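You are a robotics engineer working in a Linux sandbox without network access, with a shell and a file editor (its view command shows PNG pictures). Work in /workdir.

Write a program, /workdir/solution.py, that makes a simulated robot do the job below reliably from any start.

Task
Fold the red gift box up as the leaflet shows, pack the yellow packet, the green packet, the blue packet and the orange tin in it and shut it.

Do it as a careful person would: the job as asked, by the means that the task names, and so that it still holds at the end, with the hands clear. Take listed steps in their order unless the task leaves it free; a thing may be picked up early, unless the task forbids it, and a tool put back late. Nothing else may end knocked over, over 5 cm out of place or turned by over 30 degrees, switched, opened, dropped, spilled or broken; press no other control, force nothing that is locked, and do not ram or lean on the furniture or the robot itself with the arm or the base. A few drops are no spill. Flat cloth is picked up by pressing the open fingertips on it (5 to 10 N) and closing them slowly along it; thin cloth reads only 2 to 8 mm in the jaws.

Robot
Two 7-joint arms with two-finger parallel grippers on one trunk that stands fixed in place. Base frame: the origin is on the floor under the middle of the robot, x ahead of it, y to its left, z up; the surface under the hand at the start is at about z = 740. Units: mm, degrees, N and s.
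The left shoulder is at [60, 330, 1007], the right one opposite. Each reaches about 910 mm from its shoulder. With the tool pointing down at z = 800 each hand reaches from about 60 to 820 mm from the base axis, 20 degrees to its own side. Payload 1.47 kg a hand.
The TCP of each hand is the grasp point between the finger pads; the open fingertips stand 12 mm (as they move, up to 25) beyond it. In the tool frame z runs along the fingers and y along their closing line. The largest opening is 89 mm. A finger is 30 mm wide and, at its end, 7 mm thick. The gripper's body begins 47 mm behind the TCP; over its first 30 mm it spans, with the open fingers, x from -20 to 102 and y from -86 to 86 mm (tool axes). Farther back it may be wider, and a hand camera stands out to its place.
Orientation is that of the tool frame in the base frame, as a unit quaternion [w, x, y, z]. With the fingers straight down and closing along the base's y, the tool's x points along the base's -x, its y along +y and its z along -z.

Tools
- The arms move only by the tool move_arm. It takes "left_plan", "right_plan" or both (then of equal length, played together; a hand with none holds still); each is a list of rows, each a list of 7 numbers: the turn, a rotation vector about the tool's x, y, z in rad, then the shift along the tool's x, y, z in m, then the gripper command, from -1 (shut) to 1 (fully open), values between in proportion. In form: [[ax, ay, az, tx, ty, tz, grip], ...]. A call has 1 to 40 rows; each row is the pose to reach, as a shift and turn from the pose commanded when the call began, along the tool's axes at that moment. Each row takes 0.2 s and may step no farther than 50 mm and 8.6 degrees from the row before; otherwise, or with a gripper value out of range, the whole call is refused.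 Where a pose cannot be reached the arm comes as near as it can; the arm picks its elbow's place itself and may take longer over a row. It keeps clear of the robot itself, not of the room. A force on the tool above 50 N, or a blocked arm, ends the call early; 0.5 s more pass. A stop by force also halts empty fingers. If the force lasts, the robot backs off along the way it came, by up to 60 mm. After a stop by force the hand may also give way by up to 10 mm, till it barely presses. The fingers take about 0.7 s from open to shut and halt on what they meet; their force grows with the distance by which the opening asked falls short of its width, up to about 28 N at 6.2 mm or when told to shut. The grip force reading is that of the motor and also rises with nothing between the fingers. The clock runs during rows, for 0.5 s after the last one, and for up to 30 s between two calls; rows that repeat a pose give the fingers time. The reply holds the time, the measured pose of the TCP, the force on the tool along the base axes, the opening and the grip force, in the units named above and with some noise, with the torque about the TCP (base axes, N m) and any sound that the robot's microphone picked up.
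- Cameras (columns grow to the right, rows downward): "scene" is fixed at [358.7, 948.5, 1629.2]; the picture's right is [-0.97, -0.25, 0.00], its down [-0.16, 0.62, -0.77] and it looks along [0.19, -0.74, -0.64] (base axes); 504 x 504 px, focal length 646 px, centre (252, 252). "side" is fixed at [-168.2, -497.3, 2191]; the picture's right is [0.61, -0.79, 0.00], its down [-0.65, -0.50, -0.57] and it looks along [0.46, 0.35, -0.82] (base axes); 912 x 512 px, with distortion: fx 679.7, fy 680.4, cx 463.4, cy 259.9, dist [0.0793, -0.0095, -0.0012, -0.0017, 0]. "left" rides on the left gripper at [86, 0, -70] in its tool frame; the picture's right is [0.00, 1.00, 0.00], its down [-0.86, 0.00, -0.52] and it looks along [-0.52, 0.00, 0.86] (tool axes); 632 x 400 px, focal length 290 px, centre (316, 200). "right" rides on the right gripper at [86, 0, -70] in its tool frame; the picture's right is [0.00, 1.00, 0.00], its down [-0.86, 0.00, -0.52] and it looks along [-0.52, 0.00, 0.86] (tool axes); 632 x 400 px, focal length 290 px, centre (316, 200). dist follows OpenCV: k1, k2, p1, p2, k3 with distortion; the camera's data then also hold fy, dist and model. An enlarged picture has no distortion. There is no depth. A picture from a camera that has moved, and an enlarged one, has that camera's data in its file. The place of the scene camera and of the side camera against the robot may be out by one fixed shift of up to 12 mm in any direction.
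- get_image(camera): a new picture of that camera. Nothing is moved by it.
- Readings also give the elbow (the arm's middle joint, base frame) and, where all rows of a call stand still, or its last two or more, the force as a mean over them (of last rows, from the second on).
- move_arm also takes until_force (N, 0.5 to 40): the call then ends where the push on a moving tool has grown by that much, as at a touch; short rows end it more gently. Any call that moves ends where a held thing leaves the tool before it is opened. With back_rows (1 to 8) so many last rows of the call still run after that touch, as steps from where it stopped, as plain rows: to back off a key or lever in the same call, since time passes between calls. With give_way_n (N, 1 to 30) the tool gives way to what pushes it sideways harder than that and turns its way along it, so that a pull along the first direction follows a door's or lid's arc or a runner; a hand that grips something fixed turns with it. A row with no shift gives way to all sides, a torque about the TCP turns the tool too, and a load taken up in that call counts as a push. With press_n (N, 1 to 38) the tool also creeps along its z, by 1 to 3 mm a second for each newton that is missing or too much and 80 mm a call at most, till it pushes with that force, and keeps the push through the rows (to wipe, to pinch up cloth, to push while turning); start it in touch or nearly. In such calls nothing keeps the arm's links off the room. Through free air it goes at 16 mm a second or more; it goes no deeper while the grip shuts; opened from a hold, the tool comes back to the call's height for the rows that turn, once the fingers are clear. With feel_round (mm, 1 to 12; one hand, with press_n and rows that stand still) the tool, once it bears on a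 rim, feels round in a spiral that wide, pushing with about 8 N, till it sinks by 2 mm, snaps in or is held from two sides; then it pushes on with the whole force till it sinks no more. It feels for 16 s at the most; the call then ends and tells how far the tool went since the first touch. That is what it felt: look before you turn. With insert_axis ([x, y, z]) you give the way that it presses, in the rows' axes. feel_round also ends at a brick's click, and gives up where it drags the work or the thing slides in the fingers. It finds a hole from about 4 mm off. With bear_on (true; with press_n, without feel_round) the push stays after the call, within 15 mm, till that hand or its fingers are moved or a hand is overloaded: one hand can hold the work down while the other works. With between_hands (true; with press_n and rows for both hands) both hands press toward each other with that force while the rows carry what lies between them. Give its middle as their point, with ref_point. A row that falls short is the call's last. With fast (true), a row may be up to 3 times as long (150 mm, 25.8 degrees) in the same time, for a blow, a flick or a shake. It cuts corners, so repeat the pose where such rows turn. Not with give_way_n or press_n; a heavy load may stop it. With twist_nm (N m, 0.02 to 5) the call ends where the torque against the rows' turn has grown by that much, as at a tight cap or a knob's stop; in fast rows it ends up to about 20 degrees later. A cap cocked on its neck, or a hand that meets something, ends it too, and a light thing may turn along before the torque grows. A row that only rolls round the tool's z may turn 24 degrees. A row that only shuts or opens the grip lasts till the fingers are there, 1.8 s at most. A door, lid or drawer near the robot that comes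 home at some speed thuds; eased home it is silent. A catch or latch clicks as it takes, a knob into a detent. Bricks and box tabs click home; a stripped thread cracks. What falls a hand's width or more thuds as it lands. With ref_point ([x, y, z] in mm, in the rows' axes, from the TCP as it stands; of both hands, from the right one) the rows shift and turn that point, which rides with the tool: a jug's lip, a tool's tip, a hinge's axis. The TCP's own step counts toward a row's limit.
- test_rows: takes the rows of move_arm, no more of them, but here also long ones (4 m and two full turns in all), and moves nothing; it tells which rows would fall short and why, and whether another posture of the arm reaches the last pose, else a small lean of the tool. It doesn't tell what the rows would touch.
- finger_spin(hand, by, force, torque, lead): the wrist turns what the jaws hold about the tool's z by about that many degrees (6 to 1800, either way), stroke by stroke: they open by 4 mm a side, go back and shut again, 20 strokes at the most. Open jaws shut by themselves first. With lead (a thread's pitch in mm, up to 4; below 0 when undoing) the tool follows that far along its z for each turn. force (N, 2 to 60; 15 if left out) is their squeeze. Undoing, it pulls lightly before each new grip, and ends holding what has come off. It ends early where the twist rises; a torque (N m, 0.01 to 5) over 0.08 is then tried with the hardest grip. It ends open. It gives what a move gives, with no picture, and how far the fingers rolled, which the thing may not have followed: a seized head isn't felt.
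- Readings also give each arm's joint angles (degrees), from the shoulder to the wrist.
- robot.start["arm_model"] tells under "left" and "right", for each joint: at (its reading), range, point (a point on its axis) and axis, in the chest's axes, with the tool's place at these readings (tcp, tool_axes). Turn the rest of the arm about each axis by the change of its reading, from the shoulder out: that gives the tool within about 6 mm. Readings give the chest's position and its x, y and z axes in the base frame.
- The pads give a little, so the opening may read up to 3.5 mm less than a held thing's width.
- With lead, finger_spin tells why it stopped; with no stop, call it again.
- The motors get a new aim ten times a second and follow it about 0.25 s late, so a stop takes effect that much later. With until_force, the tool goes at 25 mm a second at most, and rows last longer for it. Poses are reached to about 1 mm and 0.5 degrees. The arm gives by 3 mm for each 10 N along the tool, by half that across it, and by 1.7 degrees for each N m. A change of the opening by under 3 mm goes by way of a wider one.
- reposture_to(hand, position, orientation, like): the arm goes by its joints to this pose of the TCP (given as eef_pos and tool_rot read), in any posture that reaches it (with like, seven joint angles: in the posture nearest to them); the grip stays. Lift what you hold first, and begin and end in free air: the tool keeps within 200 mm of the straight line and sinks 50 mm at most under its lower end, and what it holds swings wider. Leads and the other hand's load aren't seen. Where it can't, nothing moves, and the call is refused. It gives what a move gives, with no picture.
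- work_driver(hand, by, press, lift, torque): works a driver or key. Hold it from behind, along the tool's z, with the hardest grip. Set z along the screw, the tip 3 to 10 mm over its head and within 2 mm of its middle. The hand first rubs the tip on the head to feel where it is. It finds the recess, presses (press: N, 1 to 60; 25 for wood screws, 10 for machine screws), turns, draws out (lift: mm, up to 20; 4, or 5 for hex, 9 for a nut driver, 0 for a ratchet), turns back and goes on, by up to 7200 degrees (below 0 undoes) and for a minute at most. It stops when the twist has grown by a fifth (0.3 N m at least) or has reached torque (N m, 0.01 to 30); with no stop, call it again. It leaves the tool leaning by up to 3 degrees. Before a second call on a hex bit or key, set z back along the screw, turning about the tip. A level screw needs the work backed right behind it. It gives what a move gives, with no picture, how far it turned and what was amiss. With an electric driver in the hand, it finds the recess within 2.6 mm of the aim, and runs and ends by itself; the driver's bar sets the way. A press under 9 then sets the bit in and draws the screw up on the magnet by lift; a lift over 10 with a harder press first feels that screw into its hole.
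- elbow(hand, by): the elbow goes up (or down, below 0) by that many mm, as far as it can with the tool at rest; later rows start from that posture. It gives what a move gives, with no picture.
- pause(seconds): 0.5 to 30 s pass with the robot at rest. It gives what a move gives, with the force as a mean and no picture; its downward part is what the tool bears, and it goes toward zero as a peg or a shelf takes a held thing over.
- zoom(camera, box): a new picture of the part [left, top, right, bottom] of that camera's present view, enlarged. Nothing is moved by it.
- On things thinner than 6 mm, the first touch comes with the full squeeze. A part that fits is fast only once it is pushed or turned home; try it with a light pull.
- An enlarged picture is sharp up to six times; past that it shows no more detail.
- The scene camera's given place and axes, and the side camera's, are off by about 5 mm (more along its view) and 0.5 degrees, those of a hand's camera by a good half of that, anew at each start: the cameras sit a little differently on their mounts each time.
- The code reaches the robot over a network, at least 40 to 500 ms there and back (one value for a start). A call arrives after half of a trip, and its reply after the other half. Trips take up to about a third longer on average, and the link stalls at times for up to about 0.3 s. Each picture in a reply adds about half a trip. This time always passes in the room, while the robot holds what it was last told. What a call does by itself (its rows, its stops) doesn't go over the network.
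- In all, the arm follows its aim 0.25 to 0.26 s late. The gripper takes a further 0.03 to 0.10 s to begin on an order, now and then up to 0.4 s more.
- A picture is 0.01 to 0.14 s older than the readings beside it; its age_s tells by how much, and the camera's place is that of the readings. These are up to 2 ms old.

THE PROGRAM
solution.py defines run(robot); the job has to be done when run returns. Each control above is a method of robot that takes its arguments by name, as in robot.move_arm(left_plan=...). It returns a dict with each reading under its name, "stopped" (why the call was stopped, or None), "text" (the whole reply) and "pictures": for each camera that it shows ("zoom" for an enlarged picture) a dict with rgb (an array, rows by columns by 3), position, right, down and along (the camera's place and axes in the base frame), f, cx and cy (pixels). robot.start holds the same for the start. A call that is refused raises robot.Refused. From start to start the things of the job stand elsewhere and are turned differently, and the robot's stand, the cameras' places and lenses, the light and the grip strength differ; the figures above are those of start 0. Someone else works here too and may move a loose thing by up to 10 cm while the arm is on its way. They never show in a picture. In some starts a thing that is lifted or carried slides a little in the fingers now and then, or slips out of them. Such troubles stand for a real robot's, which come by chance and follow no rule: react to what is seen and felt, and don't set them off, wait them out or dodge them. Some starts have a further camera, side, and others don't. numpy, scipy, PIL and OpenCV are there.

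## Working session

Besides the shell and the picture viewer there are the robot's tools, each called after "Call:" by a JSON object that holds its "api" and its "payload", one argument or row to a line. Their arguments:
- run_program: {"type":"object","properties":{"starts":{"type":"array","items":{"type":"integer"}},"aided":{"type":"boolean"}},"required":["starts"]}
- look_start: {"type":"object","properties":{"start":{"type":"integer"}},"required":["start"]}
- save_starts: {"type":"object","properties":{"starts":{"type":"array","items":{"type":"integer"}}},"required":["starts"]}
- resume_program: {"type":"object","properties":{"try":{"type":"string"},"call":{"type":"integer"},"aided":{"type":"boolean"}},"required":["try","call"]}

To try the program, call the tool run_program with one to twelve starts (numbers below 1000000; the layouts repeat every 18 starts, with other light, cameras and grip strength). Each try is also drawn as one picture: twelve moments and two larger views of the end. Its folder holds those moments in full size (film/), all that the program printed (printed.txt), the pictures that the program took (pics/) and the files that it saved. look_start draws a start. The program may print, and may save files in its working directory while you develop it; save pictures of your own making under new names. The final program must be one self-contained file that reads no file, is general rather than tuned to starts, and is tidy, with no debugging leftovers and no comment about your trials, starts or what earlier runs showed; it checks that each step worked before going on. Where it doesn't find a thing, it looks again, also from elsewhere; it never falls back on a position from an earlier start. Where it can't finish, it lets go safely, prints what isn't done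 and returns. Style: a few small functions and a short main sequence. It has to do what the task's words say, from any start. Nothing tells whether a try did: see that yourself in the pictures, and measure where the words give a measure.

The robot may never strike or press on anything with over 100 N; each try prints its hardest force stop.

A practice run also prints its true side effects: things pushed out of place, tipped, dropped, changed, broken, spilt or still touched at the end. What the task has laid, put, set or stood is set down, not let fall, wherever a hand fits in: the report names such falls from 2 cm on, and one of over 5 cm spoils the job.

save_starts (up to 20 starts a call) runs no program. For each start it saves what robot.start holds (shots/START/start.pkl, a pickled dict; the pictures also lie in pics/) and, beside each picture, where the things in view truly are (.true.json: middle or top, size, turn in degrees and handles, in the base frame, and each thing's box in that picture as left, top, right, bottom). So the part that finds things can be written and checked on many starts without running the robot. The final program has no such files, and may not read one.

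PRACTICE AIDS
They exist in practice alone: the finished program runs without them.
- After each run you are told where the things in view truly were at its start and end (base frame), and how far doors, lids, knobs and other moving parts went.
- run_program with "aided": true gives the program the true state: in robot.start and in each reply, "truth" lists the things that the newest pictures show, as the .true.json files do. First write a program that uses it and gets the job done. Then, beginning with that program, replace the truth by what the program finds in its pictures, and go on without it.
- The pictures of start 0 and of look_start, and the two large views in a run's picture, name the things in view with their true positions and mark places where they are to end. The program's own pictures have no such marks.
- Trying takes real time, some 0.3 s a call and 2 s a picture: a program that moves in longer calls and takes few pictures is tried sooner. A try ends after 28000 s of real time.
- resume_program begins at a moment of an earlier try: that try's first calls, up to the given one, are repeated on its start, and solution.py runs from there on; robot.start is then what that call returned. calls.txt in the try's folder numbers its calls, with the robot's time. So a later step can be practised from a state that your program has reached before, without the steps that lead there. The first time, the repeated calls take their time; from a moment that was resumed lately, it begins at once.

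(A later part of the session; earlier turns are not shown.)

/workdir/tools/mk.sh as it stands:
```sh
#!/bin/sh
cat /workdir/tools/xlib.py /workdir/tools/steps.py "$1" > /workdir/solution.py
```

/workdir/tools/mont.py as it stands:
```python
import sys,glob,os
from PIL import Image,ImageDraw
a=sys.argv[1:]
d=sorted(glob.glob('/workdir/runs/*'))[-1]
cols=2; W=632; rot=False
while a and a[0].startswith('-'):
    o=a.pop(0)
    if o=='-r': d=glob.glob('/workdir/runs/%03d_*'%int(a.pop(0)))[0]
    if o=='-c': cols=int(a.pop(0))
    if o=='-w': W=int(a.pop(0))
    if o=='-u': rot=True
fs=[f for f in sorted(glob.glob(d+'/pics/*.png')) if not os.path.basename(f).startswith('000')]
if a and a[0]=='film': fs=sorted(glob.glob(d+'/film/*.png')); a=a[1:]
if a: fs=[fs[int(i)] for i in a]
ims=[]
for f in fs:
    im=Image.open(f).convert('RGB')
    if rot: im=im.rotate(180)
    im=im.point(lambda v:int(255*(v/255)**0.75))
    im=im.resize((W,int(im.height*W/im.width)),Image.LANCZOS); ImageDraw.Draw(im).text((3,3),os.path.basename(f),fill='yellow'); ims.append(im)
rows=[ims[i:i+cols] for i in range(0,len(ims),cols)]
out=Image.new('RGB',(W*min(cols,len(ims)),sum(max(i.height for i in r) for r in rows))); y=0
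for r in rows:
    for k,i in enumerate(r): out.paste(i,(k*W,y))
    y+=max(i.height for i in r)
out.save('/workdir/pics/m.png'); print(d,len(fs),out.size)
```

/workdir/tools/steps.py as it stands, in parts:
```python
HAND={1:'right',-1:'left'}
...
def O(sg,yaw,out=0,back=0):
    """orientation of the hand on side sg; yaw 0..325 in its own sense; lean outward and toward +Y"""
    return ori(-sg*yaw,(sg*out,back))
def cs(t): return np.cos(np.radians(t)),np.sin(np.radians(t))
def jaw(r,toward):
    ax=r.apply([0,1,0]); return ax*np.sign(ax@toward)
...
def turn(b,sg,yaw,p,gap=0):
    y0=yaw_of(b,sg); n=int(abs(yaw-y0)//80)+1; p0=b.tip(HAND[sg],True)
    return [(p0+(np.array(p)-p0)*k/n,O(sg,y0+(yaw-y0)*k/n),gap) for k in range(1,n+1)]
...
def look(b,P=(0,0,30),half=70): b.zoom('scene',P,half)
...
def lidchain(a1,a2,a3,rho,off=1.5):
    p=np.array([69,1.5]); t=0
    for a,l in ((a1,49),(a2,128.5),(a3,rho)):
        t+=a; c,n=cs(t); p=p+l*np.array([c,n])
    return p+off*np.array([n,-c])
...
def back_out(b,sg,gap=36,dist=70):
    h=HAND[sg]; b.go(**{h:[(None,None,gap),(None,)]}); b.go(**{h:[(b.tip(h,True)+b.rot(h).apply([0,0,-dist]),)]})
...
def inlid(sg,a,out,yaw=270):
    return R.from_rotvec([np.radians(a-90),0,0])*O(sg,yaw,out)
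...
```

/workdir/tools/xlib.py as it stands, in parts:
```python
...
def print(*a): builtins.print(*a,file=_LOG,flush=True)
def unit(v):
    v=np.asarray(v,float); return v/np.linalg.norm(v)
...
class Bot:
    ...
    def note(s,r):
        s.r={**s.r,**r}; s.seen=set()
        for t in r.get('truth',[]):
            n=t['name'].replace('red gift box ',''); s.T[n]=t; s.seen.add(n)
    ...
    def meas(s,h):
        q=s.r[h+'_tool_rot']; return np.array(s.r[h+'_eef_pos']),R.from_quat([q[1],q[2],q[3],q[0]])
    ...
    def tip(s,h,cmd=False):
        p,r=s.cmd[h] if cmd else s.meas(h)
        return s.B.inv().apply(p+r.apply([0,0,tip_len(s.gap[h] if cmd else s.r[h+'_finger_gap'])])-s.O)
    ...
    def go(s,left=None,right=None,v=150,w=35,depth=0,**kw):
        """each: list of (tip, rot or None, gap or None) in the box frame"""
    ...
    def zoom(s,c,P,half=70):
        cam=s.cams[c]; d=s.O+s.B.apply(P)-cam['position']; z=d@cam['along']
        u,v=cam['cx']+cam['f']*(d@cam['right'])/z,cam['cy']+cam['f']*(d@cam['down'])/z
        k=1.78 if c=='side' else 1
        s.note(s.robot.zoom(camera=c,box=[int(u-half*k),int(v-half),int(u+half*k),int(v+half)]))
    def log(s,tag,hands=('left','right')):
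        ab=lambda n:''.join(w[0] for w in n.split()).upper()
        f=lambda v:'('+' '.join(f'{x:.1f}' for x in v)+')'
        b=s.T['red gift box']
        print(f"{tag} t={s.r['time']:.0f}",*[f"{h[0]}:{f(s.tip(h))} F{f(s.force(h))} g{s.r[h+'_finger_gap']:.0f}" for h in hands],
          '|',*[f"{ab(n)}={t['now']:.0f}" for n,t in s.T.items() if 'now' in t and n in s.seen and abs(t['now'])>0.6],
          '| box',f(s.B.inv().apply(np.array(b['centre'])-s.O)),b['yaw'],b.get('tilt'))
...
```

Call:
{"api": "resume_program", "payload": {
  "try": "036_start0",
  "call": 154,
  "aided": true
}}

```text
start 0: the program ran to its end; ended at 523 s after 65 calls; force stops 0; side effects: gift front is still touched; picture: runs/043_start0/film.png
truly, at the start (base frame, mm): red gift box middle [554.0, 146.0, 741.0], turned -91.0 degrees; yellow packet middle [700.0, -90.0, 749.0], turned -161.0 degrees; red gift box inside top [556.0, 146.0, 743.0], turned -91.0 degrees; green packet middle [490.0, -92.0, 749.0], turned -72.0 degrees; blue packet middle [393.0, -120.0, 749.0], turned 62.0 degrees; orange tin middle [686.0, -182.0, 749.0], turned 95.0 degrees; herb basket middle [519.0, -275.0, 767.0], turned 90.0 degrees; spreader disc middle [414.0, -280.0, 748.0], turned 90.0 degrees; red gift box right front ear middle [457.0, 21.0, 741.0], turned to -0.0 degrees (shut 90.0, open 0.0); riser stem middle [634.0, -285.0, 822.0], turned 90.0 degrees; red gift box right side middle [552.0, 20.0, 741.0], turned to 0.0 degrees (shut 90.0, open 0.0); red gift box left front ear middle [461.0, 273.0, 741.0], turned to -0.0 degrees (shut 90.0, open 0.0); red gift box wall top middle [433.0, 148.0, 741.0], turned to -0.0 degrees (shut 90.0, open 0.0); red gift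 box front wall middle [460.0, 147.0, 741.0], turned to -0.0 degrees (shut 90.0, open 0.0); red gift box inner wall middle [405.0, 148.0, 741.0], turned to -0.0 degrees (shut 90.0, open 0.0); red tea plaque middle [384.0, -390.0, 766.0], turned -90.0 degrees
truly, at the end (base frame, mm): red gift box middle [286.0, 94.0, 733.0], turned -54.0 degrees; yellow packet middle [700.0, -90.0, 749.0], turned -161.0 degrees; red gift box inside top [287.0, 95.0, 735.0], turned -54.0 degrees; green packet middle [490.0, -92.0, 749.0], turned -72.0 degrees; blue packet middle [393.0, -120.0, 749.0], turned 62.0 degrees; orange tin middle [686.0, -182.0, 749.0], turned 95.0 degrees; red gift box right lid wing middle [395.0, 76.0, 876.0], turned to 71.5 degrees (shut 90.0, open 0.0); red gift box right side middle [338.0, 13.0, 775.0], turned to 88.5 degrees (shut 90.0, open 0.0); red gift box right back ear middle [373.0, 75.0, 786.0], turned to 87.8 degrees (shut 90.0, open 0.0); red gift box lid flap middle [331.0, 166.0, 914.0], turned to 103.5 degrees (shut 90.0, open 0.0); red gift box lid middle [350.0, 167.0, 854.0], turned to 25.2 degrees (shut 90.0, open 0.0); red gift box left lid wing middle [276.0, 238.0, 841.0], turned to 75.1 degrees (shut 90.0, open 0.0); red gift box back wall middle [346.0, 146.0, 770.0], turned to 47.8 degrees (shut 90.0, open 0.0); red gift box wall top middle [221.0, 54.0, 766.0], turned to 74.4 degrees (shut 90.0, open 0.0); red gift box inner wall middle [231.0, 56.0, 745.0], turned to 104.5 degrees (shut 90.0, open 0.0); herb basket middle [519.0, -275.0, 767.0], turned 90.0 degrees
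truly, parts that move: red gift box right front ear turns from 90 (shut) to 0 (open) degrees: -0 at the start, -0 to 90.1 on the way, 89.6 at the end; red gift box right side turns from 90 (shut) to 0 (open) degrees: 0 at the start, 0 to 88.7 on the way, 88.5 at the end; red gift box left front ear turns from 90 (shut) to 0 (open) degrees: -0 at the start, -0 to -0 on the way, -0 at the end; red gift box wall top turns from 90 (shut) to 0 (open) degrees: -0 at the start, -0 to 75.7 on the way, 74.4 at the end; red gift box front wall turns from 90 (shut) to 0 (open) degrees: -0 at the start, -0 to 90.6 on the way, 89.6 at the end; red gift box inner wall turns from 90 (shut) to 0 (open) degrees: -0 at the start, -0 to 104.7 on the way, 104.5 at the end; red gift box lid flap turns from 90 (shut) to 0 (open) degrees: 106 at the start, 55 to 172 on the way, 103.5 at the end; red gift box lid turns from 90 (shut) to 0 (open) degrees: 27.9 at the start, 22.4 to 52.4 on the way, 25.2 at the end
```

```bash
cd /workdir; tools/lg | cut -c1-220 | tail -32; python3 tools/mont.py -c 3 -w 450 -8 -7 -6 -4 -2 -1
```

```text
140 t=408 l:(-42.0 113.4 148.3) F(0.4 0.4 4.6) g22 | LF=134 L=35 RLW=-1 BW=44 | box (-2.0 -4.0 3.0) -91.0 1
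pinched t=409 l:(-42.2 117.3 145.8) F(-0.4 1.0 2.6) g6 r:(100.9 113.1 117.3) F(-1.0 -0.6 -0.1) g3 | LF=172 L=33 BW=45 | box (2.0 -6.0 3.0) -90.0 1
lid [ -0.  124.  169.7] 78.5466291564845 0.3145418954175249
wing 90 t=416 l:(-45.0 116.4 145.3) F(-5.6 -3.1 1.9) g6 r:(110.8 86.9 117.9) F(5.1 2.5 -2.2) g0 | LF=172 L=32 RLW=68 BW=45 | box (-7.0 -13.0 4.0) -93.0 2
wing 130.0 t=417 l:(-46.9 118.2 145.0) F(-5.5 -0.4 0.9) g6 r:(88.1 85.4 117.7) F(5.5 -0.4 -0.1) g0 | LF=172 L=32 RLW=123 BW=46 | box (-8.0 -7.0 2.0) -91.0 0
top t=417 l:(-46.9 118.2 145.0) F(-5.5 -0.4 0.9) g6 r:(88.1 85.4 117.7) F(5.5 -0.4 -0.1) g0 | LF=172 L=32 RLW=123 BW=46 | box (-8.0 -7.0 1.0) -91.0 0
wing done t=426 l:(-41.7 117.4 145.6) F(0.5 0.5 1.4) g6 r:(146.4 96.9 115.5) F(1.0 -1.0 0.3) g0 | LF=172 L=33 RLW=72 BW=46 | box (-2.0 -6.0 2.0) -90.0 0
straddle t=434 l:(-41.5 117.4 145.4) F(-0.7 0.7 0.9) g6 r:(43.3 117.9 147.0) F(0.1 -0.3 -0.7) g36 | LF=172 WT=74 L=33 RLW=72 BW=46 | box (-1.0 -6.0 2.0) -90.0 0
both hold t=436 l:(-41.7 117.4 145.5) F(-0.4 -0.1 0.9) g6 r:(43.1 117.7 146.7) F(0.3 0.9 0.3) g6 | LF=172 WT=74 L=33 RLW=72 BW=46 | box (-1.0 -5.0 2.0) -90.0 0
lid [  0.  124.2 170.7] 78.72894540245115 -0.11096611216725012
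wing 90 t=448 l:(-110.9 84.6 122.2) F(-5.8 4.2 -2.8) g0 r:(46.0 116.3 146.1) F(6.5 -4.2 3.1) g7 | LF=172 WT=74 L=31 LLW=70 RLW=72 BW=46 | box (11.0 -15.0 2.0) -85.0 0
wing 130.0 t=450 l:(-86.9 84.3 122.0) F(-3.4 -0.3 0.6) g0 r:(46.6 119.3 146.4) F(3.9 -0.1 -0.4) g6 | LF=172 WT=74 L=34 LLW=130 RLW=72 BW=44 | box (6.0 -8.0 2.0) -89.0 1
top t=450 l:(-86.9 84.3 122.0) F(-3.4 -0.3 0.6) g0 r:(46.6 119.3 146.4) F(3.9 -0.1 -0.4) g6 | LF=172 WT=74 L=34 LLW=130 RLW=72 BW=44 | box (6.0 -8.0 2.0) -89.0 1
wing done t=459 l:(-146.8 96.1 118.2) F(0.6 -0.6 0.6) g0 r:(42.5 117.8 146.6) F(0.7 -0.6 0.1) g6 | LF=172 WT=74 L=33 LLW=76 RLW=72 BW=46 | box (-0.0 -6.0 2.0) -89.0 0
step 8 done t=465 l:(-198.8 41.2 181.4) F(0.1 -0.0 0.6) g0 r:(179.7 36.5 220.4) F(-0.7 0.6 1.2) g61 | LF=104 L=23 LLW=76 RLW=72 BW=41 | box (-0.0 -8.0 1.0) -90.0 0
touch t=470 r:(44.6 -62.3 57.5) F(-0.1 -0.2 0.1) g0 | WT=74 IW=105 LLW=76 BW=40 | -90.0 0
ridge t=471 r:(44.6 -61.3 56.4) F(6.7 -3.9 21.0) g0 | WT=74 IW=105 LLW=76 BW=40 | -90.0 0
behind t=478 l:(-18.5 205.6 124.9) F(-0.6 0.2 -0.6) g0 r:(44.2 -61.1 56.3) F(4.8 -3.2 20.0) g0 | LF=104 WT=74 IW=104 L=22 LLW=76 RLW=72 | box (-1.0 1.0 1.0) -90.0 0
92 t=480 l:(-19.1 103.5 151.8) F(-0.2 -0.1 0.0) g0 r:(44.1 -61.0 56.3) F(4.5 -2.1 20.8) g0 | LF=104 WT=74 IW=104 L=30 LLW=76 RLW=72 | box (-1.0 1.0 1.0) -90.0 0
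118 t=483 l:(-18.8 29.8 147.6) F(0.5 1.0 0.5) g0 r:(43.7 -61.0 56.2) F(5.1 -1.7 20.0) g0 | LF=104 WT=74 IW=104 L=37 LLW=76 RLW=72 | box (-1.0 1.0 1.0) -90.0 0
130 t=484 l:(-18.8 8.7 136.1) F(-0.7 1.2 0.0) g0 r:(43.7 -61.0 56.2) F(4.6 -1.9 19.9) g0 | LF=104 WT=74 IW=104 L=42 LLW=76 RLW=72 BW=88 | box (-1.0 1.0 1.0) -90.0 0
148 t=486 l:(-18.4 0.2 133.2) F(-1.3 12.2 25.6) g0 r:(43.6 -62.0 56.4) F(5.6 -4.5 20.6) g0 | LF=104 WT=74 IW=104 L=43 LLW=76 RLW=72 BW=90 | box (-1.0 0.0 3.0) -90.0 1
holder gone t=488 l:(-18.4 -13.4 114.2) F(0.2 0.8 0.6) g0 r:(58.7 -93.6 109.3) F(-0.3 0.4 0.3) g0 | LF=104 WT=74 IW=104 L=36 LLW=75 RLW=72 BW=71 | box (13.0 -87.0 1.0) -68.0 0
156 t=490 l:(-19.5 -23.9 100.7) F(0.3 -0.8 2.9) g0 r:(58.6 -93.1 109.8) F(-0.5 -0.3 0.3) g0 | LF=104 WT=74 IW=104 L=52 LLW=75 RLW=72 BW=66 | box (12.0 -87.0 1.0) -68.0 0
164 t=491 l:(-19.3 -29.6 84.6) F(0.0 0.0 -0.1) g0 r:(58.6 -93.1 109.7) F(0.3 0.6 0.2) g0 | LF=104 WT=74 L=26 LLW=75 RLW=72 BW=52 | box (56.0 -153.0 -4.0) -52.0 10
172 t=492 l:(-19.8 -33.1 70.6) F(-0.7 0.8 -0.7) g0 r:(58.6 -93.1 109.7) F(0.5 -0.0 1.4) g0 | LF=104 WT=74 L=26 LLW=75 RLW=72 BW=52 | box (56.0 -153.0 -4.0) -52.0 10
180 t=494 l:(-19.5 -35.2 55.3) F(-0.1 -0.4 0.2) g0 r:(58.6 -93.1 109.7) F(0.2 -0.6 -0.9) g0 | LF=104 WT=74 L=26 LLW=75 RLW=72 BW=52 | box (56.0 -153.0 -4.0) -52.0 11
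184 t=495 l:(-18.9 -33.5 48.3) F(0.0 0.4 -0.6) g0 r:(58.6 -93.1 109.7) F(-0.9 0.7 0.2) g0 | LF=104 WT=74 L=26 LLW=75 RLW=72 BW=51 | box (56.0 -152.0 -5.0) -52.0 11
shut t=500 l:(-16.2 -35.8 120.5) F(-0.2 -0.2 0.1) g0 r:(58.5 -93.2 109.7) F(-0.7 -0.2 -0.1) g0 | LF=104 WT=74 L=26 LLW=75 RLW=72 BW=49 | box (58.0 -150.0 -6.0) -53.0 15
end t=523 l:(-249.4 0.1 201.5) F(0.1 -0.8 -0.7) g0 r:(200.9 1.7 200.0) F(0.3 0.5 -0.1) g0 | LF=104 WT=74 IW=104 L=25 LLW=75 RLW=72 BW=48 | box (58.0 -149.0 -7.0) -54.0 17
219 523.0 s zoom
19:31:48
/workdir/runs/043_start0 13 (1350, 1856)
```

View /workdir/pics/m.png

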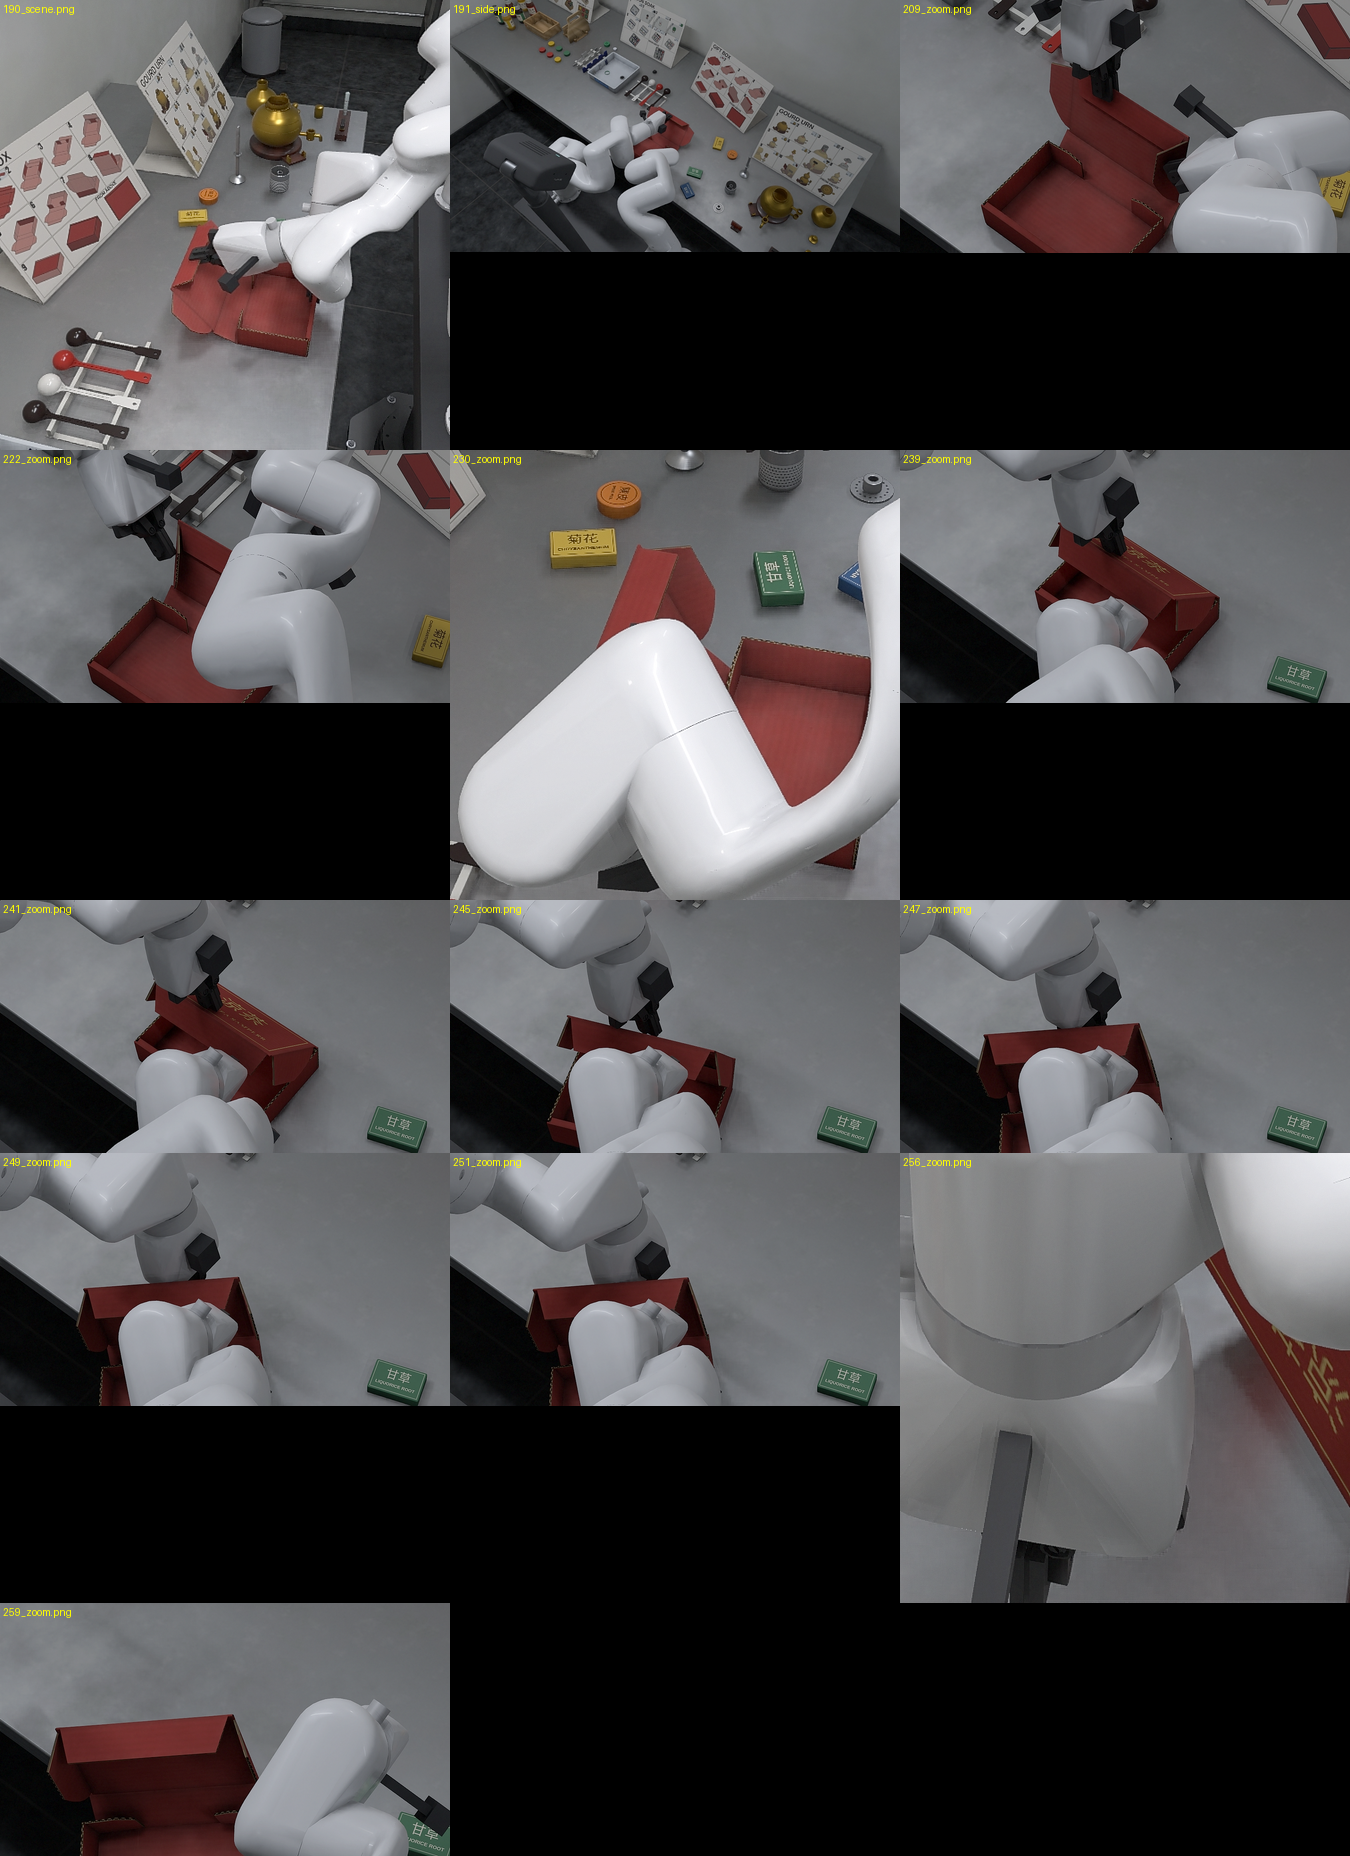

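```bash
cd /workdir
cat >> tools/steps.py <<'E'
def held_flap(b,sg,rho=14):
    h=HAND[sg]; p=b.tip(h); r=b.B.inv()*b.meas(h)[1]; m=jaw(r,[0,1,0]); f=unit(np.cross(m,[1,0,0])); f*=np.sign(f[2])
    return p*[0,1,1]-f*rho,np.degrees(np.arctan2(f[2],f[1]))
def sweep2(b,sg,K,a,top=165,dwell=6,s=-44):
    h=HAND[sg]; go=lambda p,**k:b.go(**{h:p},**k); c,n=cs(a); ex,es,en=np.array([1.,0,0]),np.array([0,c,n]),np.array([0,-n,c]); r=inlid(sg,a,45,90)
    def P(t,w=34,away=0,load=1):
        c,n=cs(t); u=sg*ex*c+en*n; m=sg*ex*n-en*c; k=max(10.6*n+6.5*abs(c),4.6*n+13.2*abs(c))+1.5
        return (K+sg*97*ex+s*es+w*u+(k+away)*m+load*(-sg*5*n*ex+np.interp(t,[0,60,100,165],[8,9,3,-7])*en),r,0)
    go(turn(b,sg,90,(sg*200,K[1],170),0)+[P(0,70,12,0),P(0,34,12,0)],w=42)
    for ths in ((0,15,30,45),(60,75,90),(105,120,135),(150,top)):
        go([P(t) for t in ths],v=50); b.log(f'wing {ths[-1]}')
    b.zoom('side',(0,100,100),70); b.log('top'); b.note(b.robot.pause(seconds=dwell))
    go([P(t,load=0) for t in range(150,74,-15)]+[P(75,40,30,0)],v=80); b.log('wing done')
def swap_flap(b,sg,K,f,x=55,out=25,rho=16):
    h=HAND[sg]; go=lambda p,**k:b.go(**{h:p},**k); c,n=cs(f); r=inlid(sg,f,out); p=K+[sg*x,c*rho,n*rho]; d=r.apply([0,0,-1])
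    go(turn(b,sg,270,(sg*210,40,230),30)+[(p+d*60,r),(p,r)],w=42); b.log('straddle'); go([(None,None,0),(None,),(None,)]); b.log('both hold')
def grab_up_wing(b,sg,K,a):
    h=HAND[sg]; go=lambda p,**k:b.go(**{h:p},**k); c,n=cs(a); es,en=np.array([0,c,n]),np.array([0,-n,c]); r=inlid(sg,a+52,0,0); d=r.apply([0,0,-1])
    p=K+[sg*95,0,0]-72*es+20*en
    go(turn(b,sg,0,(sg*150,20,190),34)+[(p+d*60,r),(p,r)],w=42); b.log('at wing'); go([(None,None,0),(None,),(None,)]); b.log('wing held')
def roll_flap(b,sg,K,a,x=30):
    h=HAND[sg]; H=(h,); go=lambda p,**k:b.go(**{h:p},**k); c,n=cs(a); es,en=np.array([0,c,n]),np.array([0,-n,c]); r=inlid(sg,a,12)
    def Q(s,n,gap): return (K+[sg*x,0,0]+es*s+en*n-jaw(r,en)*gap/2,r,gap)
    go([Q(50,22,42),Q(25,22,42)],w=42); b.log('over',H)
    go([Q(10,24,42),Q(-7,26,40)],v=40); b.log('95',H)
    go([Q(-19,24,32),Q(-28,18,22)],v=40); b.log('140',H)
    go([Q(-30,15,16),(None,),(None,)],v=40); b.log('rolled'); b.note(b.robot.pause(seconds=7)); b.log('dwelt')
    go([Q(-25,30,40),Q(0,40,55),Q(40,40,55)],v=60); b.log('released')
E
cat > exp/e13.py <<'E'
def run(robot):
    b=Bot(robot); b.log('start')
    def G(a1,a2,a3,gap=0,rho=14):
        y,z=lidchain(a1,a2,a3,rho,0); return ((-10,y,z),O(-1,270,0,90-a1-a2-a3),gap)
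    b.go(left=[G(42,22,80),G(54,25,55)],v=100)
    back_out(b,1); K,f=held_flap(b,-1); print(K,f); sweep2(b,1,K,79); swap_flap(b,1,K,f); back_out(b,-1,30,60); b.log('left off')
    sweep2(b,-1,K,79); grab_up_wing(b,-1,K,79); back_out(b,1,30,50); b.log('right off'); roll_flap(b,1,K,79); back_out(b,-1,30,60); b.go(left=[((-200,-40,220),)],right=[((200,40,220),)]); look(b,(0,100,80),110); b.log('end')
E
tools/mk.sh exp/e13.py
```

```text
(no output)
```

Call:
{"api": "resume_program", "payload": {
  "try": "036_start0",
  "call": 154,
  "aided": true
}}

```text
start 0: the program ran to its end; ended at 482 s after 40 calls; force stops 0; side effects: none; picture: runs/044_start0/film.png
truly, at the start (base frame, mm): red gift box middle [554.0, 146.0, 741.0], turned -91.0 degrees; yellow packet middle [700.0, -90.0, 749.0], turned -161.0 degrees; red gift box inside top [556.0, 146.0, 743.0], turned -91.0 degrees; green packet middle [490.0, -92.0, 749.0], turned -72.0 degrees; blue packet middle [393.0, -120.0, 749.0], turned 62.0 degrees; orange tin middle [686.0, -182.0, 749.0], turned 95.0 degrees; herb basket middle [519.0, -275.0, 767.0], turned 90.0 degrees; spreader disc middle [414.0, -280.0, 748.0], turned 90.0 degrees; red gift box right front ear middle [457.0, 21.0, 741.0], turned to -0.0 degrees (shut 90.0, open 0.0); riser stem middle [634.0, -285.0, 822.0], turned 90.0 degrees; red gift box right side middle [552.0, 20.0, 741.0], turned to 0.0 degrees (shut 90.0, open 0.0); red gift box left front ear middle [461.0, 273.0, 741.0], turned to -0.0 degrees (shut 90.0, open 0.0); red gift box wall top middle [433.0, 148.0, 741.0], turned to -0.0 degrees (shut 90.0, open 0.0); red gift box front wall middle [460.0, 147.0, 741.0], turned to -0.0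 degrees (shut 90.0, open 0.0); red gift box inner wall middle [405.0, 148.0, 741.0], turned to -0.0 degrees (shut 90.0, open 0.0); red tea plaque middle [384.0, -390.0, 766.0], turned -90.0 degrees
truly, at the end (base frame, mm): red gift box middle [430.0, 151.0, 741.0], turned -90.0 degrees; yellow packet middle [700.0, -90.0, 749.0], turned -161.0 degrees; red gift box inside top [432.0, 151.0, 743.0], turned -90.0 degrees; green packet middle [490.0, -92.0, 749.0], turned -72.0 degrees; blue packet middle [393.0, -120.0, 749.0], turned 62.0 degrees; orange tin middle [686.0, -182.0, 749.0], turned 95.0 degrees; red gift box right lid wing middle [554.0, 55.0, 840.0], turned to 92.2 degrees (shut 90.0, open 0.0); red gift box lid flap middle [593.0, 151.0, 904.0], turned to 48.1 degrees (shut 90.0, open 0.0); red gift box left lid wing middle [553.0, 248.0, 840.0], turned to 89.6 degrees (shut 90.0, open 0.0); red gift box left side middle [430.0, 253.0, 766.0], turned to 88.5 degrees (shut 90.0, open 0.0); red gift box right side middle [431.0, 48.0, 766.0], turned to 88.6 degrees (shut 90.0, open 0.0); red gift box right back ear middle [498.0, 76.0, 767.0], turned to 86.8 degrees (shut 90.0, open 0.0); red gift box left front ear middle [364.0, 223.0, 767.0], turned to 89.6 degrees (shut 90.0, open 0.0); red gift box lid middle [568.0, 151.0, 829.0], turned to 21.9 degrees (shut 90.0, open 0.0); red gift box left back ear middle [498.0, 226.0, 767.0], turned to 86.1 degrees (shut 90.0, open 0.0); red gift box wall top middle [365.0, 150.0, 791.0], turned to 74.1 degrees (shut 90.0, open 0.0)
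truly, parts that move: red gift box right front ear turns from 90 (shut) to 0 (open) degrees: -0 at the start, -0 to 89.6 on the way, 89.6 at the end; red gift box right side turns from 90 (shut) to 0 (open) degrees: 0 at the start, 0 to 88.7 on the way, 88.6 at the end; red gift box left front ear turns from 90 (shut) to 0 (open) degrees: -0 at the start, -0 to 89.6 on the way, 89.6 at the end; red gift box wall top turns from 90 (shut) to 0 (open) degrees: -0 at the start, -0 to 75.7 on the way, 74.1 at the end; red gift box front wall turns from 90 (shut) to 0 (open) degrees: -0 at the start, -0 to 89.9 on the way, 89.7 at the end; red gift box inner wall turns from 90 (shut) to 0 (open) degrees: -0 at the start, -0 to 104.8 on the way, 104.8 at the end; red gift box lid flap turns from 90 (shut) to 0 (open) degrees: 106 at the start, 32.5 to 106 on the way, 48.1 at the end; red gift box lid turns from 90 (shut) to 0 (open) degrees: 27.9 at the start, 13.7 to 30.8 on the way, 21.9 at the end
```

```bash
cd /workdir; tools/lg | cut -c1-200 | sed 's/ WT=7[45]//; s/ IW=10[456]//'; python3 tools/mont.py -c 3 -w 450 2 3 4
```

```text
/workdir/runs/044_start0
start t=385 l:(-10.4 180.9 125.1) F(0.6 0.8 1.6) g3 r:(24.6 -66.0 22.1) F(-0.4 0.1 0.5) g10 | LF=106 WT=76 L=28 | box (0.0 0.0 2.0) -90.0 0
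[  0.  124.1 168.7] 133.91868473205207
wing 45 t=399 l:(-10.4 112.4 176.9) F(-2.2 -5.2 0.4) g3 r:(130.7 95.4 130.5) F(1.0 4.8 -0.2) g0 | LF=77 L=14 RLW=26 BW=34 | box (-8.0 -54.0 16.0) -92.0 8
wing 90 t=401 l:(-14.0 113.3 177.0) F(-4.8 -2.9 -1.1) g3 r:(107.0 80.8 134.8) F(4.2 1.7 0.6) g0 | LF=74 L=16 RLW=83 BW=35 | box (-9.0 -46.0 12.0) -91.0 8
wing 135 t=402 l:(-14.8 114.6 178.8) F(-2.5 0.9 -0.3) g3 r:(82.2 82.2 132.4) F(2.8 -0.9 0.1) g0 | LF=65 L=22 RLW=130 BW=43 | box (-6.0 -22.0 7.0) -90.0 4
wing 165 t=403 l:(-15.2 115.3 179.8) F(-4.0 2.4 1.1) g3 r:(67.8 96.1 128.5) F(3.6 -2.6 -0.1) g0 | LF=55 L=28 RLW=155 BW=51 | box (-4.0 4.0 2.0) -89.0 1
top t=403 l:(-15.2 115.3 179.8) F(-4.0 2.4 1.1) g3 r:(67.8 96.1 128.5) F(3.6 -2.6 -0.1) g0 | LF=55 L=28 RLW=155 BW=51 | box (-4.0 4.0 2.0) -89.0 1
wing done t=412 l:(-11.2 114.4 179.2) F(-0.5 0.0 -1.0) g3 r:(148.4 86.9 132.9) F(-0.9 0.0 0.5) g0 | LF=55 L=27 RLW=92 BW=52 | box (-1.0 2.0 2.0) -90.0 0
straddle t=419 l:(-11.1 114.4 179.3) F(-0.5 -0.1 0.0) g3 r:(55.2 113.5 178.5) F(-0.8 0.2 1.6) g30 | LF=56 L=26 RLW=92 BW=51 | box (-1.0 0.0 2.0) -90.0 1
both hold t=421 l:(-11.2 114.4 179.2) F(-1.3 1.1 -0.8) g3 r:(55.6 113.7 179.9) F(0.3 0.1 0.2) g3 | LF=56 L=26 RLW=92 BW=51 | box (-1.0 0.0 2.0) -90.0 1
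left off t=424 l:(-12.2 71.0 223.1) F(0.0 0.0 -0.6) g30 r:(55.3 113.7 179.4) F(0.4 0.5 -0.4) g3 | LF=57 L=26 RLW=92 BW=51 | box (-1.0 -2.0 2.0) -90.0 1
wing 45 t=433 l:(-129.3 96.0 133.3) F(-2.0 4.3 -0.6) g0 r:(53.5 108.1 178.3) F(1.7 -4.6 -0.8) g4 | LF=72 L=17 LLW=23 RLW=92 BW=38 | box (7.0 -48.0 10.0) -86.0 7
wing 90 t=435 l:(-110.4 80.2 137.0) F(-6.3 4.9 0.3) g0 r:(58.3 109.9 176.1) F(6.7 -4.7 -1.0) g5 | LF=75 L=16 LLW=71 RLW=92 BW=36 | box (20.0 -54.0 11.0) -84.0 7
wing 135 t=436 l:(-80.6 82.5 135.0) F(-2.6 -1.4 1.3) g0 r:(59.0 115.6 177.9) F(2.5 -0.5 -0.2) g3 | LF=61 L=24 LLW=136 RLW=92 BW=47 | box (2.0 -13.0 5.0) -88.0 2
wing 165 t=437 l:(-69.1 97.0 130.5) F(-3.9 -2.4 0.2) g0 r:(61.3 118.4 178.3) F(4.3 2.7 0.5) g3 | LF=56 L=28 LLW=156 RLW=92 BW=50 | box (2.0 4.0 3.0) -89.0 1
top t=437 l:(-69.1 97.0 130.5) F(-3.9 -2.4 0.2) g0 r:(61.3 118.4 178.3) F(4.3 2.7 0.5) g3 | LF=56 L=28 LLW=156 RLW=92 BW=50 | box (2.0 4.0 3.0) -89.0 1
wing done t=446 l:(-147.3 87.6 132.3) F(0.3 0.3 0.0) g0 r:(55.4 113.9 179.2) F(0.6 -0.3 0.6) g3 | LF=55 L=28 LLW=94 RLW=92 BW=51 | box (-3.0 -1.0 4.0) -88.0 2
at wing t=451 l:(-96.3 94.3 102.6) F(-0.6 -0.7 0.1) g34 r:(55.5 113.9 179.1) F(-0.1 -0.3 -0.2) g3 | LF=56 L=26 LLW=94 RLW=92 BW=51 | box (-3.0 -4.0 5.0) -88.0 2
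wing held t=453 l:(-97.8 92.4 103.3) F(-1.5 -0.5 -0.2) g3 r:(57.3 114.8 179.3) F(3.1 0.3 0.9) g3 | LF=59 L=25 LLW=88 RLW=92 BW=50 | box (1.0 -7.0 4.0) -88.0 1
right off t=456 l:(-96.0 92.6 104.5) F(0.2 -0.6 -0.5) g3 r:(75.4 81.1 209.9) F(-0.0 -0.2 -0.1) g30 | LF=59 L=24 LLW=89 RLW=92 BW=49 | box (3.0 -7.0 5.0) -89.0 2
over t=459 r:(31.6 126.4 193.0) F(0.6 0.4 -0.1) g42 | LF=63 L=25 LLW=86 RLW=92 BW=49 | box (7.0 -4.0 5.0) -86.0 2
95 t=462 r:(32.0 119.2 167.5) F(2.4 1.5 6.7) g41 | LF=61 L=31 LLW=84 RLW=92 BW=44 | box (9.0 -4.0 6.0) -84.0 3
   ! stopped in row 4 (right hand): the held thing left the tool; the commanded pose is now the measured one
140 t=465 r:(29.4 112.3 144.5) F(0.2 -0.2 0.1) g22 | LF=39 L=26 LLW=88 RLW=92 BW=46 | box (3.0 -10.0 5.0) -89.0 2
rolled t=466 l:(-95.9 92.4 103.7) F(-0.1 0.1 -0.5) g3 r:(29.5 111.6 142.6) F(-0.0 -1.3 -0.2) g17 | LF=32 L=26 LLW=90 RLW=92 BW=47 | box (1.0 -12.0 5.0) -90.0 2
dwelt t=474 l:(-95.8 92.4 103.6) F(0.8 1.1 0.7) g3 r:(29.5 111.7 142.6) F(-0.8 -0.1 -0.2) g17 | LF=32 L=26 LLW=90 RLW=92 BW=47 | box (1.0 -12.0 5.0) -90.0 2
released t=477 l:(-95.9 92.3 103.7) F(-0.0 -0.1 -0.3) g3 r:(29.1 119.6 210.4) F(-0.2 -0.8 0.4) g55 | LF=48 L=26 LLW=90 RLW=92 BW=47 | box (1.0 -12.0 5.0) -90.0 2
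   resync left [-1.5  1.   5. ]
end t=482 l:(-201.6 -39.2 224.9) F(-0.2 -0.1 -0.1) g30 r:(199.1 42.9 222.5) F(-0.2 0.4 0.4) g55 | LF=48 L=22 LLW=90 RLW=92 | box (1.0 -13.0 1.0) -90.0 0
194 481.6 s zoom
19:42:09
/workdir/runs/044_start0 3 (1350, 450)
```

View /workdir/pics/m.png

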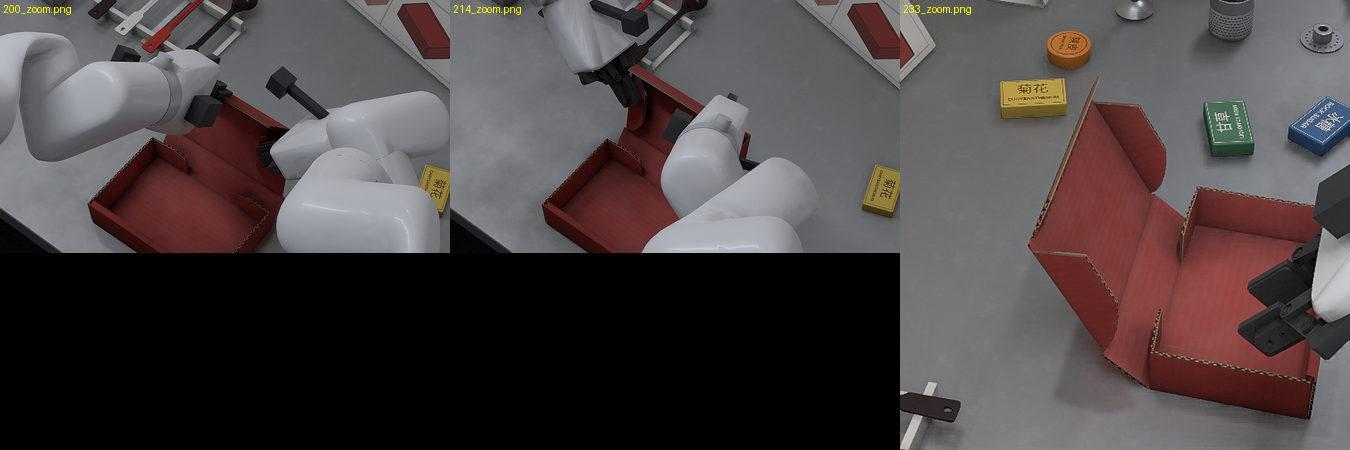

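```bash
cd /workdir
cat > exp/e14.py <<'E'
def run(robot):
    b=Bot(robot); b.log('start')
    def G(a1,a2,a3,gap=0,rho=14):
        y,z=lidchain(a1,a2,a3,rho,0); return ((-10,y,z),O(-1,270,0,90-a1-a2-a3),gap)
    b.go(left=[G(24,14,125)],v=100); b.log('125'); b.go(left=[G(20,9,143)],v=100); b.log('143'); look(b,(0,50,80),130); print(b.r['left_joint angles'],b.r['left_elbow']); b.note(b.robot.pause(seconds=7))
    b.go(left=[G(35,12,112),G(50,14,90),G(66,14,80)],v=100); b.log('up'); b.note(b.robot.pause(seconds=3)); b.go(left=[G(48,22,80)],v=100); b.log('rest')
    back_out(b,1); K,f=held_flap(b,-1); print(K,f); sweep2(b,1,K,70,s=-41); swap_flap(b,1,K,f); back_out(b,-1,30,60); b.log('left off')
    sweep2(b,-1,K,70,s=-41); b.go(left=[((-210,60,200),)]); back_out(b,1,30,50); b.go(right=[((200,-20,230),)]); look(b,(0,100,80),110); b.log('end')
E
tools/mk.sh exp/e14.py
```

```text
(no output)
```

Call:
{"api": "resume_program", "payload": {
  "try": "036_start0",
  "call": 154,
  "aided": true
}}

```text
start 0: the program ran to its end; ended at 464 s after 36 calls; force stops 0; side effects: none; picture: runs/045_start0/film.png
truly, at the start (base frame, mm): red gift box middle [554.0, 146.0, 741.0], turned -91.0 degrees; yellow packet middle [700.0, -90.0, 749.0], turned -161.0 degrees; red gift box inside top [556.0, 146.0, 743.0], turned -91.0 degrees; green packet middle [490.0, -92.0, 749.0], turned -72.0 degrees; blue packet middle [393.0, -120.0, 749.0], turned 62.0 degrees; orange tin middle [686.0, -182.0, 749.0], turned 95.0 degrees; herb basket middle [519.0, -275.0, 767.0], turned 90.0 degrees; spreader disc middle [414.0, -280.0, 748.0], turned 90.0 degrees; red gift box right front ear middle [457.0, 21.0, 741.0], turned to -0.0 degrees (shut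 90.0, open 0.0); riser stem middle [634.0, -285.0, 822.0], turned 90.0 degrees; red gift box right side middle [552.0, 20.0, 741.0], turned to 0.0 degrees (shut 90.0, open 0.0); red gift box left front ear middle [461.0, 273.0, 741.0], turned to -0.0 degrees (shut 90.0, open 0.0); red gift box wall top middle [433.0, 148.0, 741.0], turned to -0.0 degrees (shut 90.0, open 0.0); red gift box front wall middle [460.0, 147.0, 741.0], turned to -0.0 degrees (shut 90.0, open 0.0); red gift box inner wall middle [405.0, 148.0, 741.0], turned to -0.0 degrees (shut 90.0, open 0.0); red tea plaque middle [384.0, -390.0, 766.0], turned -90.0 degrees
truly, at the end (base frame, mm): red gift box middle [445.0, 156.0, 741.0], turned -92.0 degrees; yellow packet middle [700.0, -90.0, 749.0], turned -161.0 degrees; red gift box inside top [446.0, 156.0, 743.0], turned -92.0 degrees; green packet middle [490.0, -92.0, 749.0], turned -72.0 degrees; blue packet middle [393.0, -120.0, 749.0], turned 62.0 degrees; orange tin middle [686.0, -182.0, 749.0], turned 95.0 degrees; red gift box left lid wing middle [587.0, 267.0, 832.0], turned to 0.1 degrees (shut 90.0, open 0.0); red gift box left side middle [448.0, 258.0, 766.0], turned to 88.7 degrees (shut 90.0, open 0.0); red gift box left back ear middle [515.0, 228.0, 767.0], turned to 86.2 degrees (shut 90.0, open 0.0); red gift box lid flap middle [597.0, 151.0, 899.0], turned to 76.8 degrees (shut 90.0, open 0.0); red gift box right lid wing middle [564.0, 58.0, 840.0], turned to 99.7 degrees (shut 90.0, open 0.0); red gift box right side middle [441.0, 54.0, 766.0], turned to 88.7 degrees (shut 90.0, open 0.0); red gift box lid middle [582.0, 151.0, 829.0], turned to 22.2 degrees (shut 90.0, open 0.0); red gift box right back ear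 middle [509.0, 79.0, 767.0], turned to 87.4 degrees (shut 90.0, open 0.0); red gift box wall top middle [379.0, 158.0, 791.0], turned to 76.3 degrees (shut 90.0, open 0.0); red gift box back wall middle [533.0, 153.0, 757.0], turned to 39.6 degrees (shut 90.0, open 0.0)
truly, parts that move: red gift box right front ear turns from 90 (shut) to 0 (open) degrees: -0 at the start, -0 to 89.8 on the way, 89.6 at the end; red gift box right side turns from 90 (shut) to 0 (open) degrees: 0 at the start, 0 to 88.8 on the way, 88.7 at the end; red gift box left front ear turns from 90 (shut) to 0 (open) degrees: -0 at the start, -0 to 89.8 on the way, 89.6 at the end; red gift box wall top turns from 90 (shut) to 0 (open) degrees: -0 at the start, -0 to 78.5 on the way, 76.3 at the end; red gift box front wall turns from 90 (shut) to 0 (open) degrees: -0 at the start, -0 to 90.3 on the way, 89.6 at the end; red gift box inner wall turns from 90 (shut) to 0 (open) degrees: -0 at the start, -0 to 104.7 on the way, 102.5 at the end; red gift box lid flap turns from 90 (shut) to 0 (open) degrees: 106 at the start, 76.8 to 130 on the way, 76.8 at the end; red gift box lid turns from 90 (shut) to 0 (open) degrees: 27.9 at the start, 12.9 to 29.6 on the way, 22.2 at the end
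```

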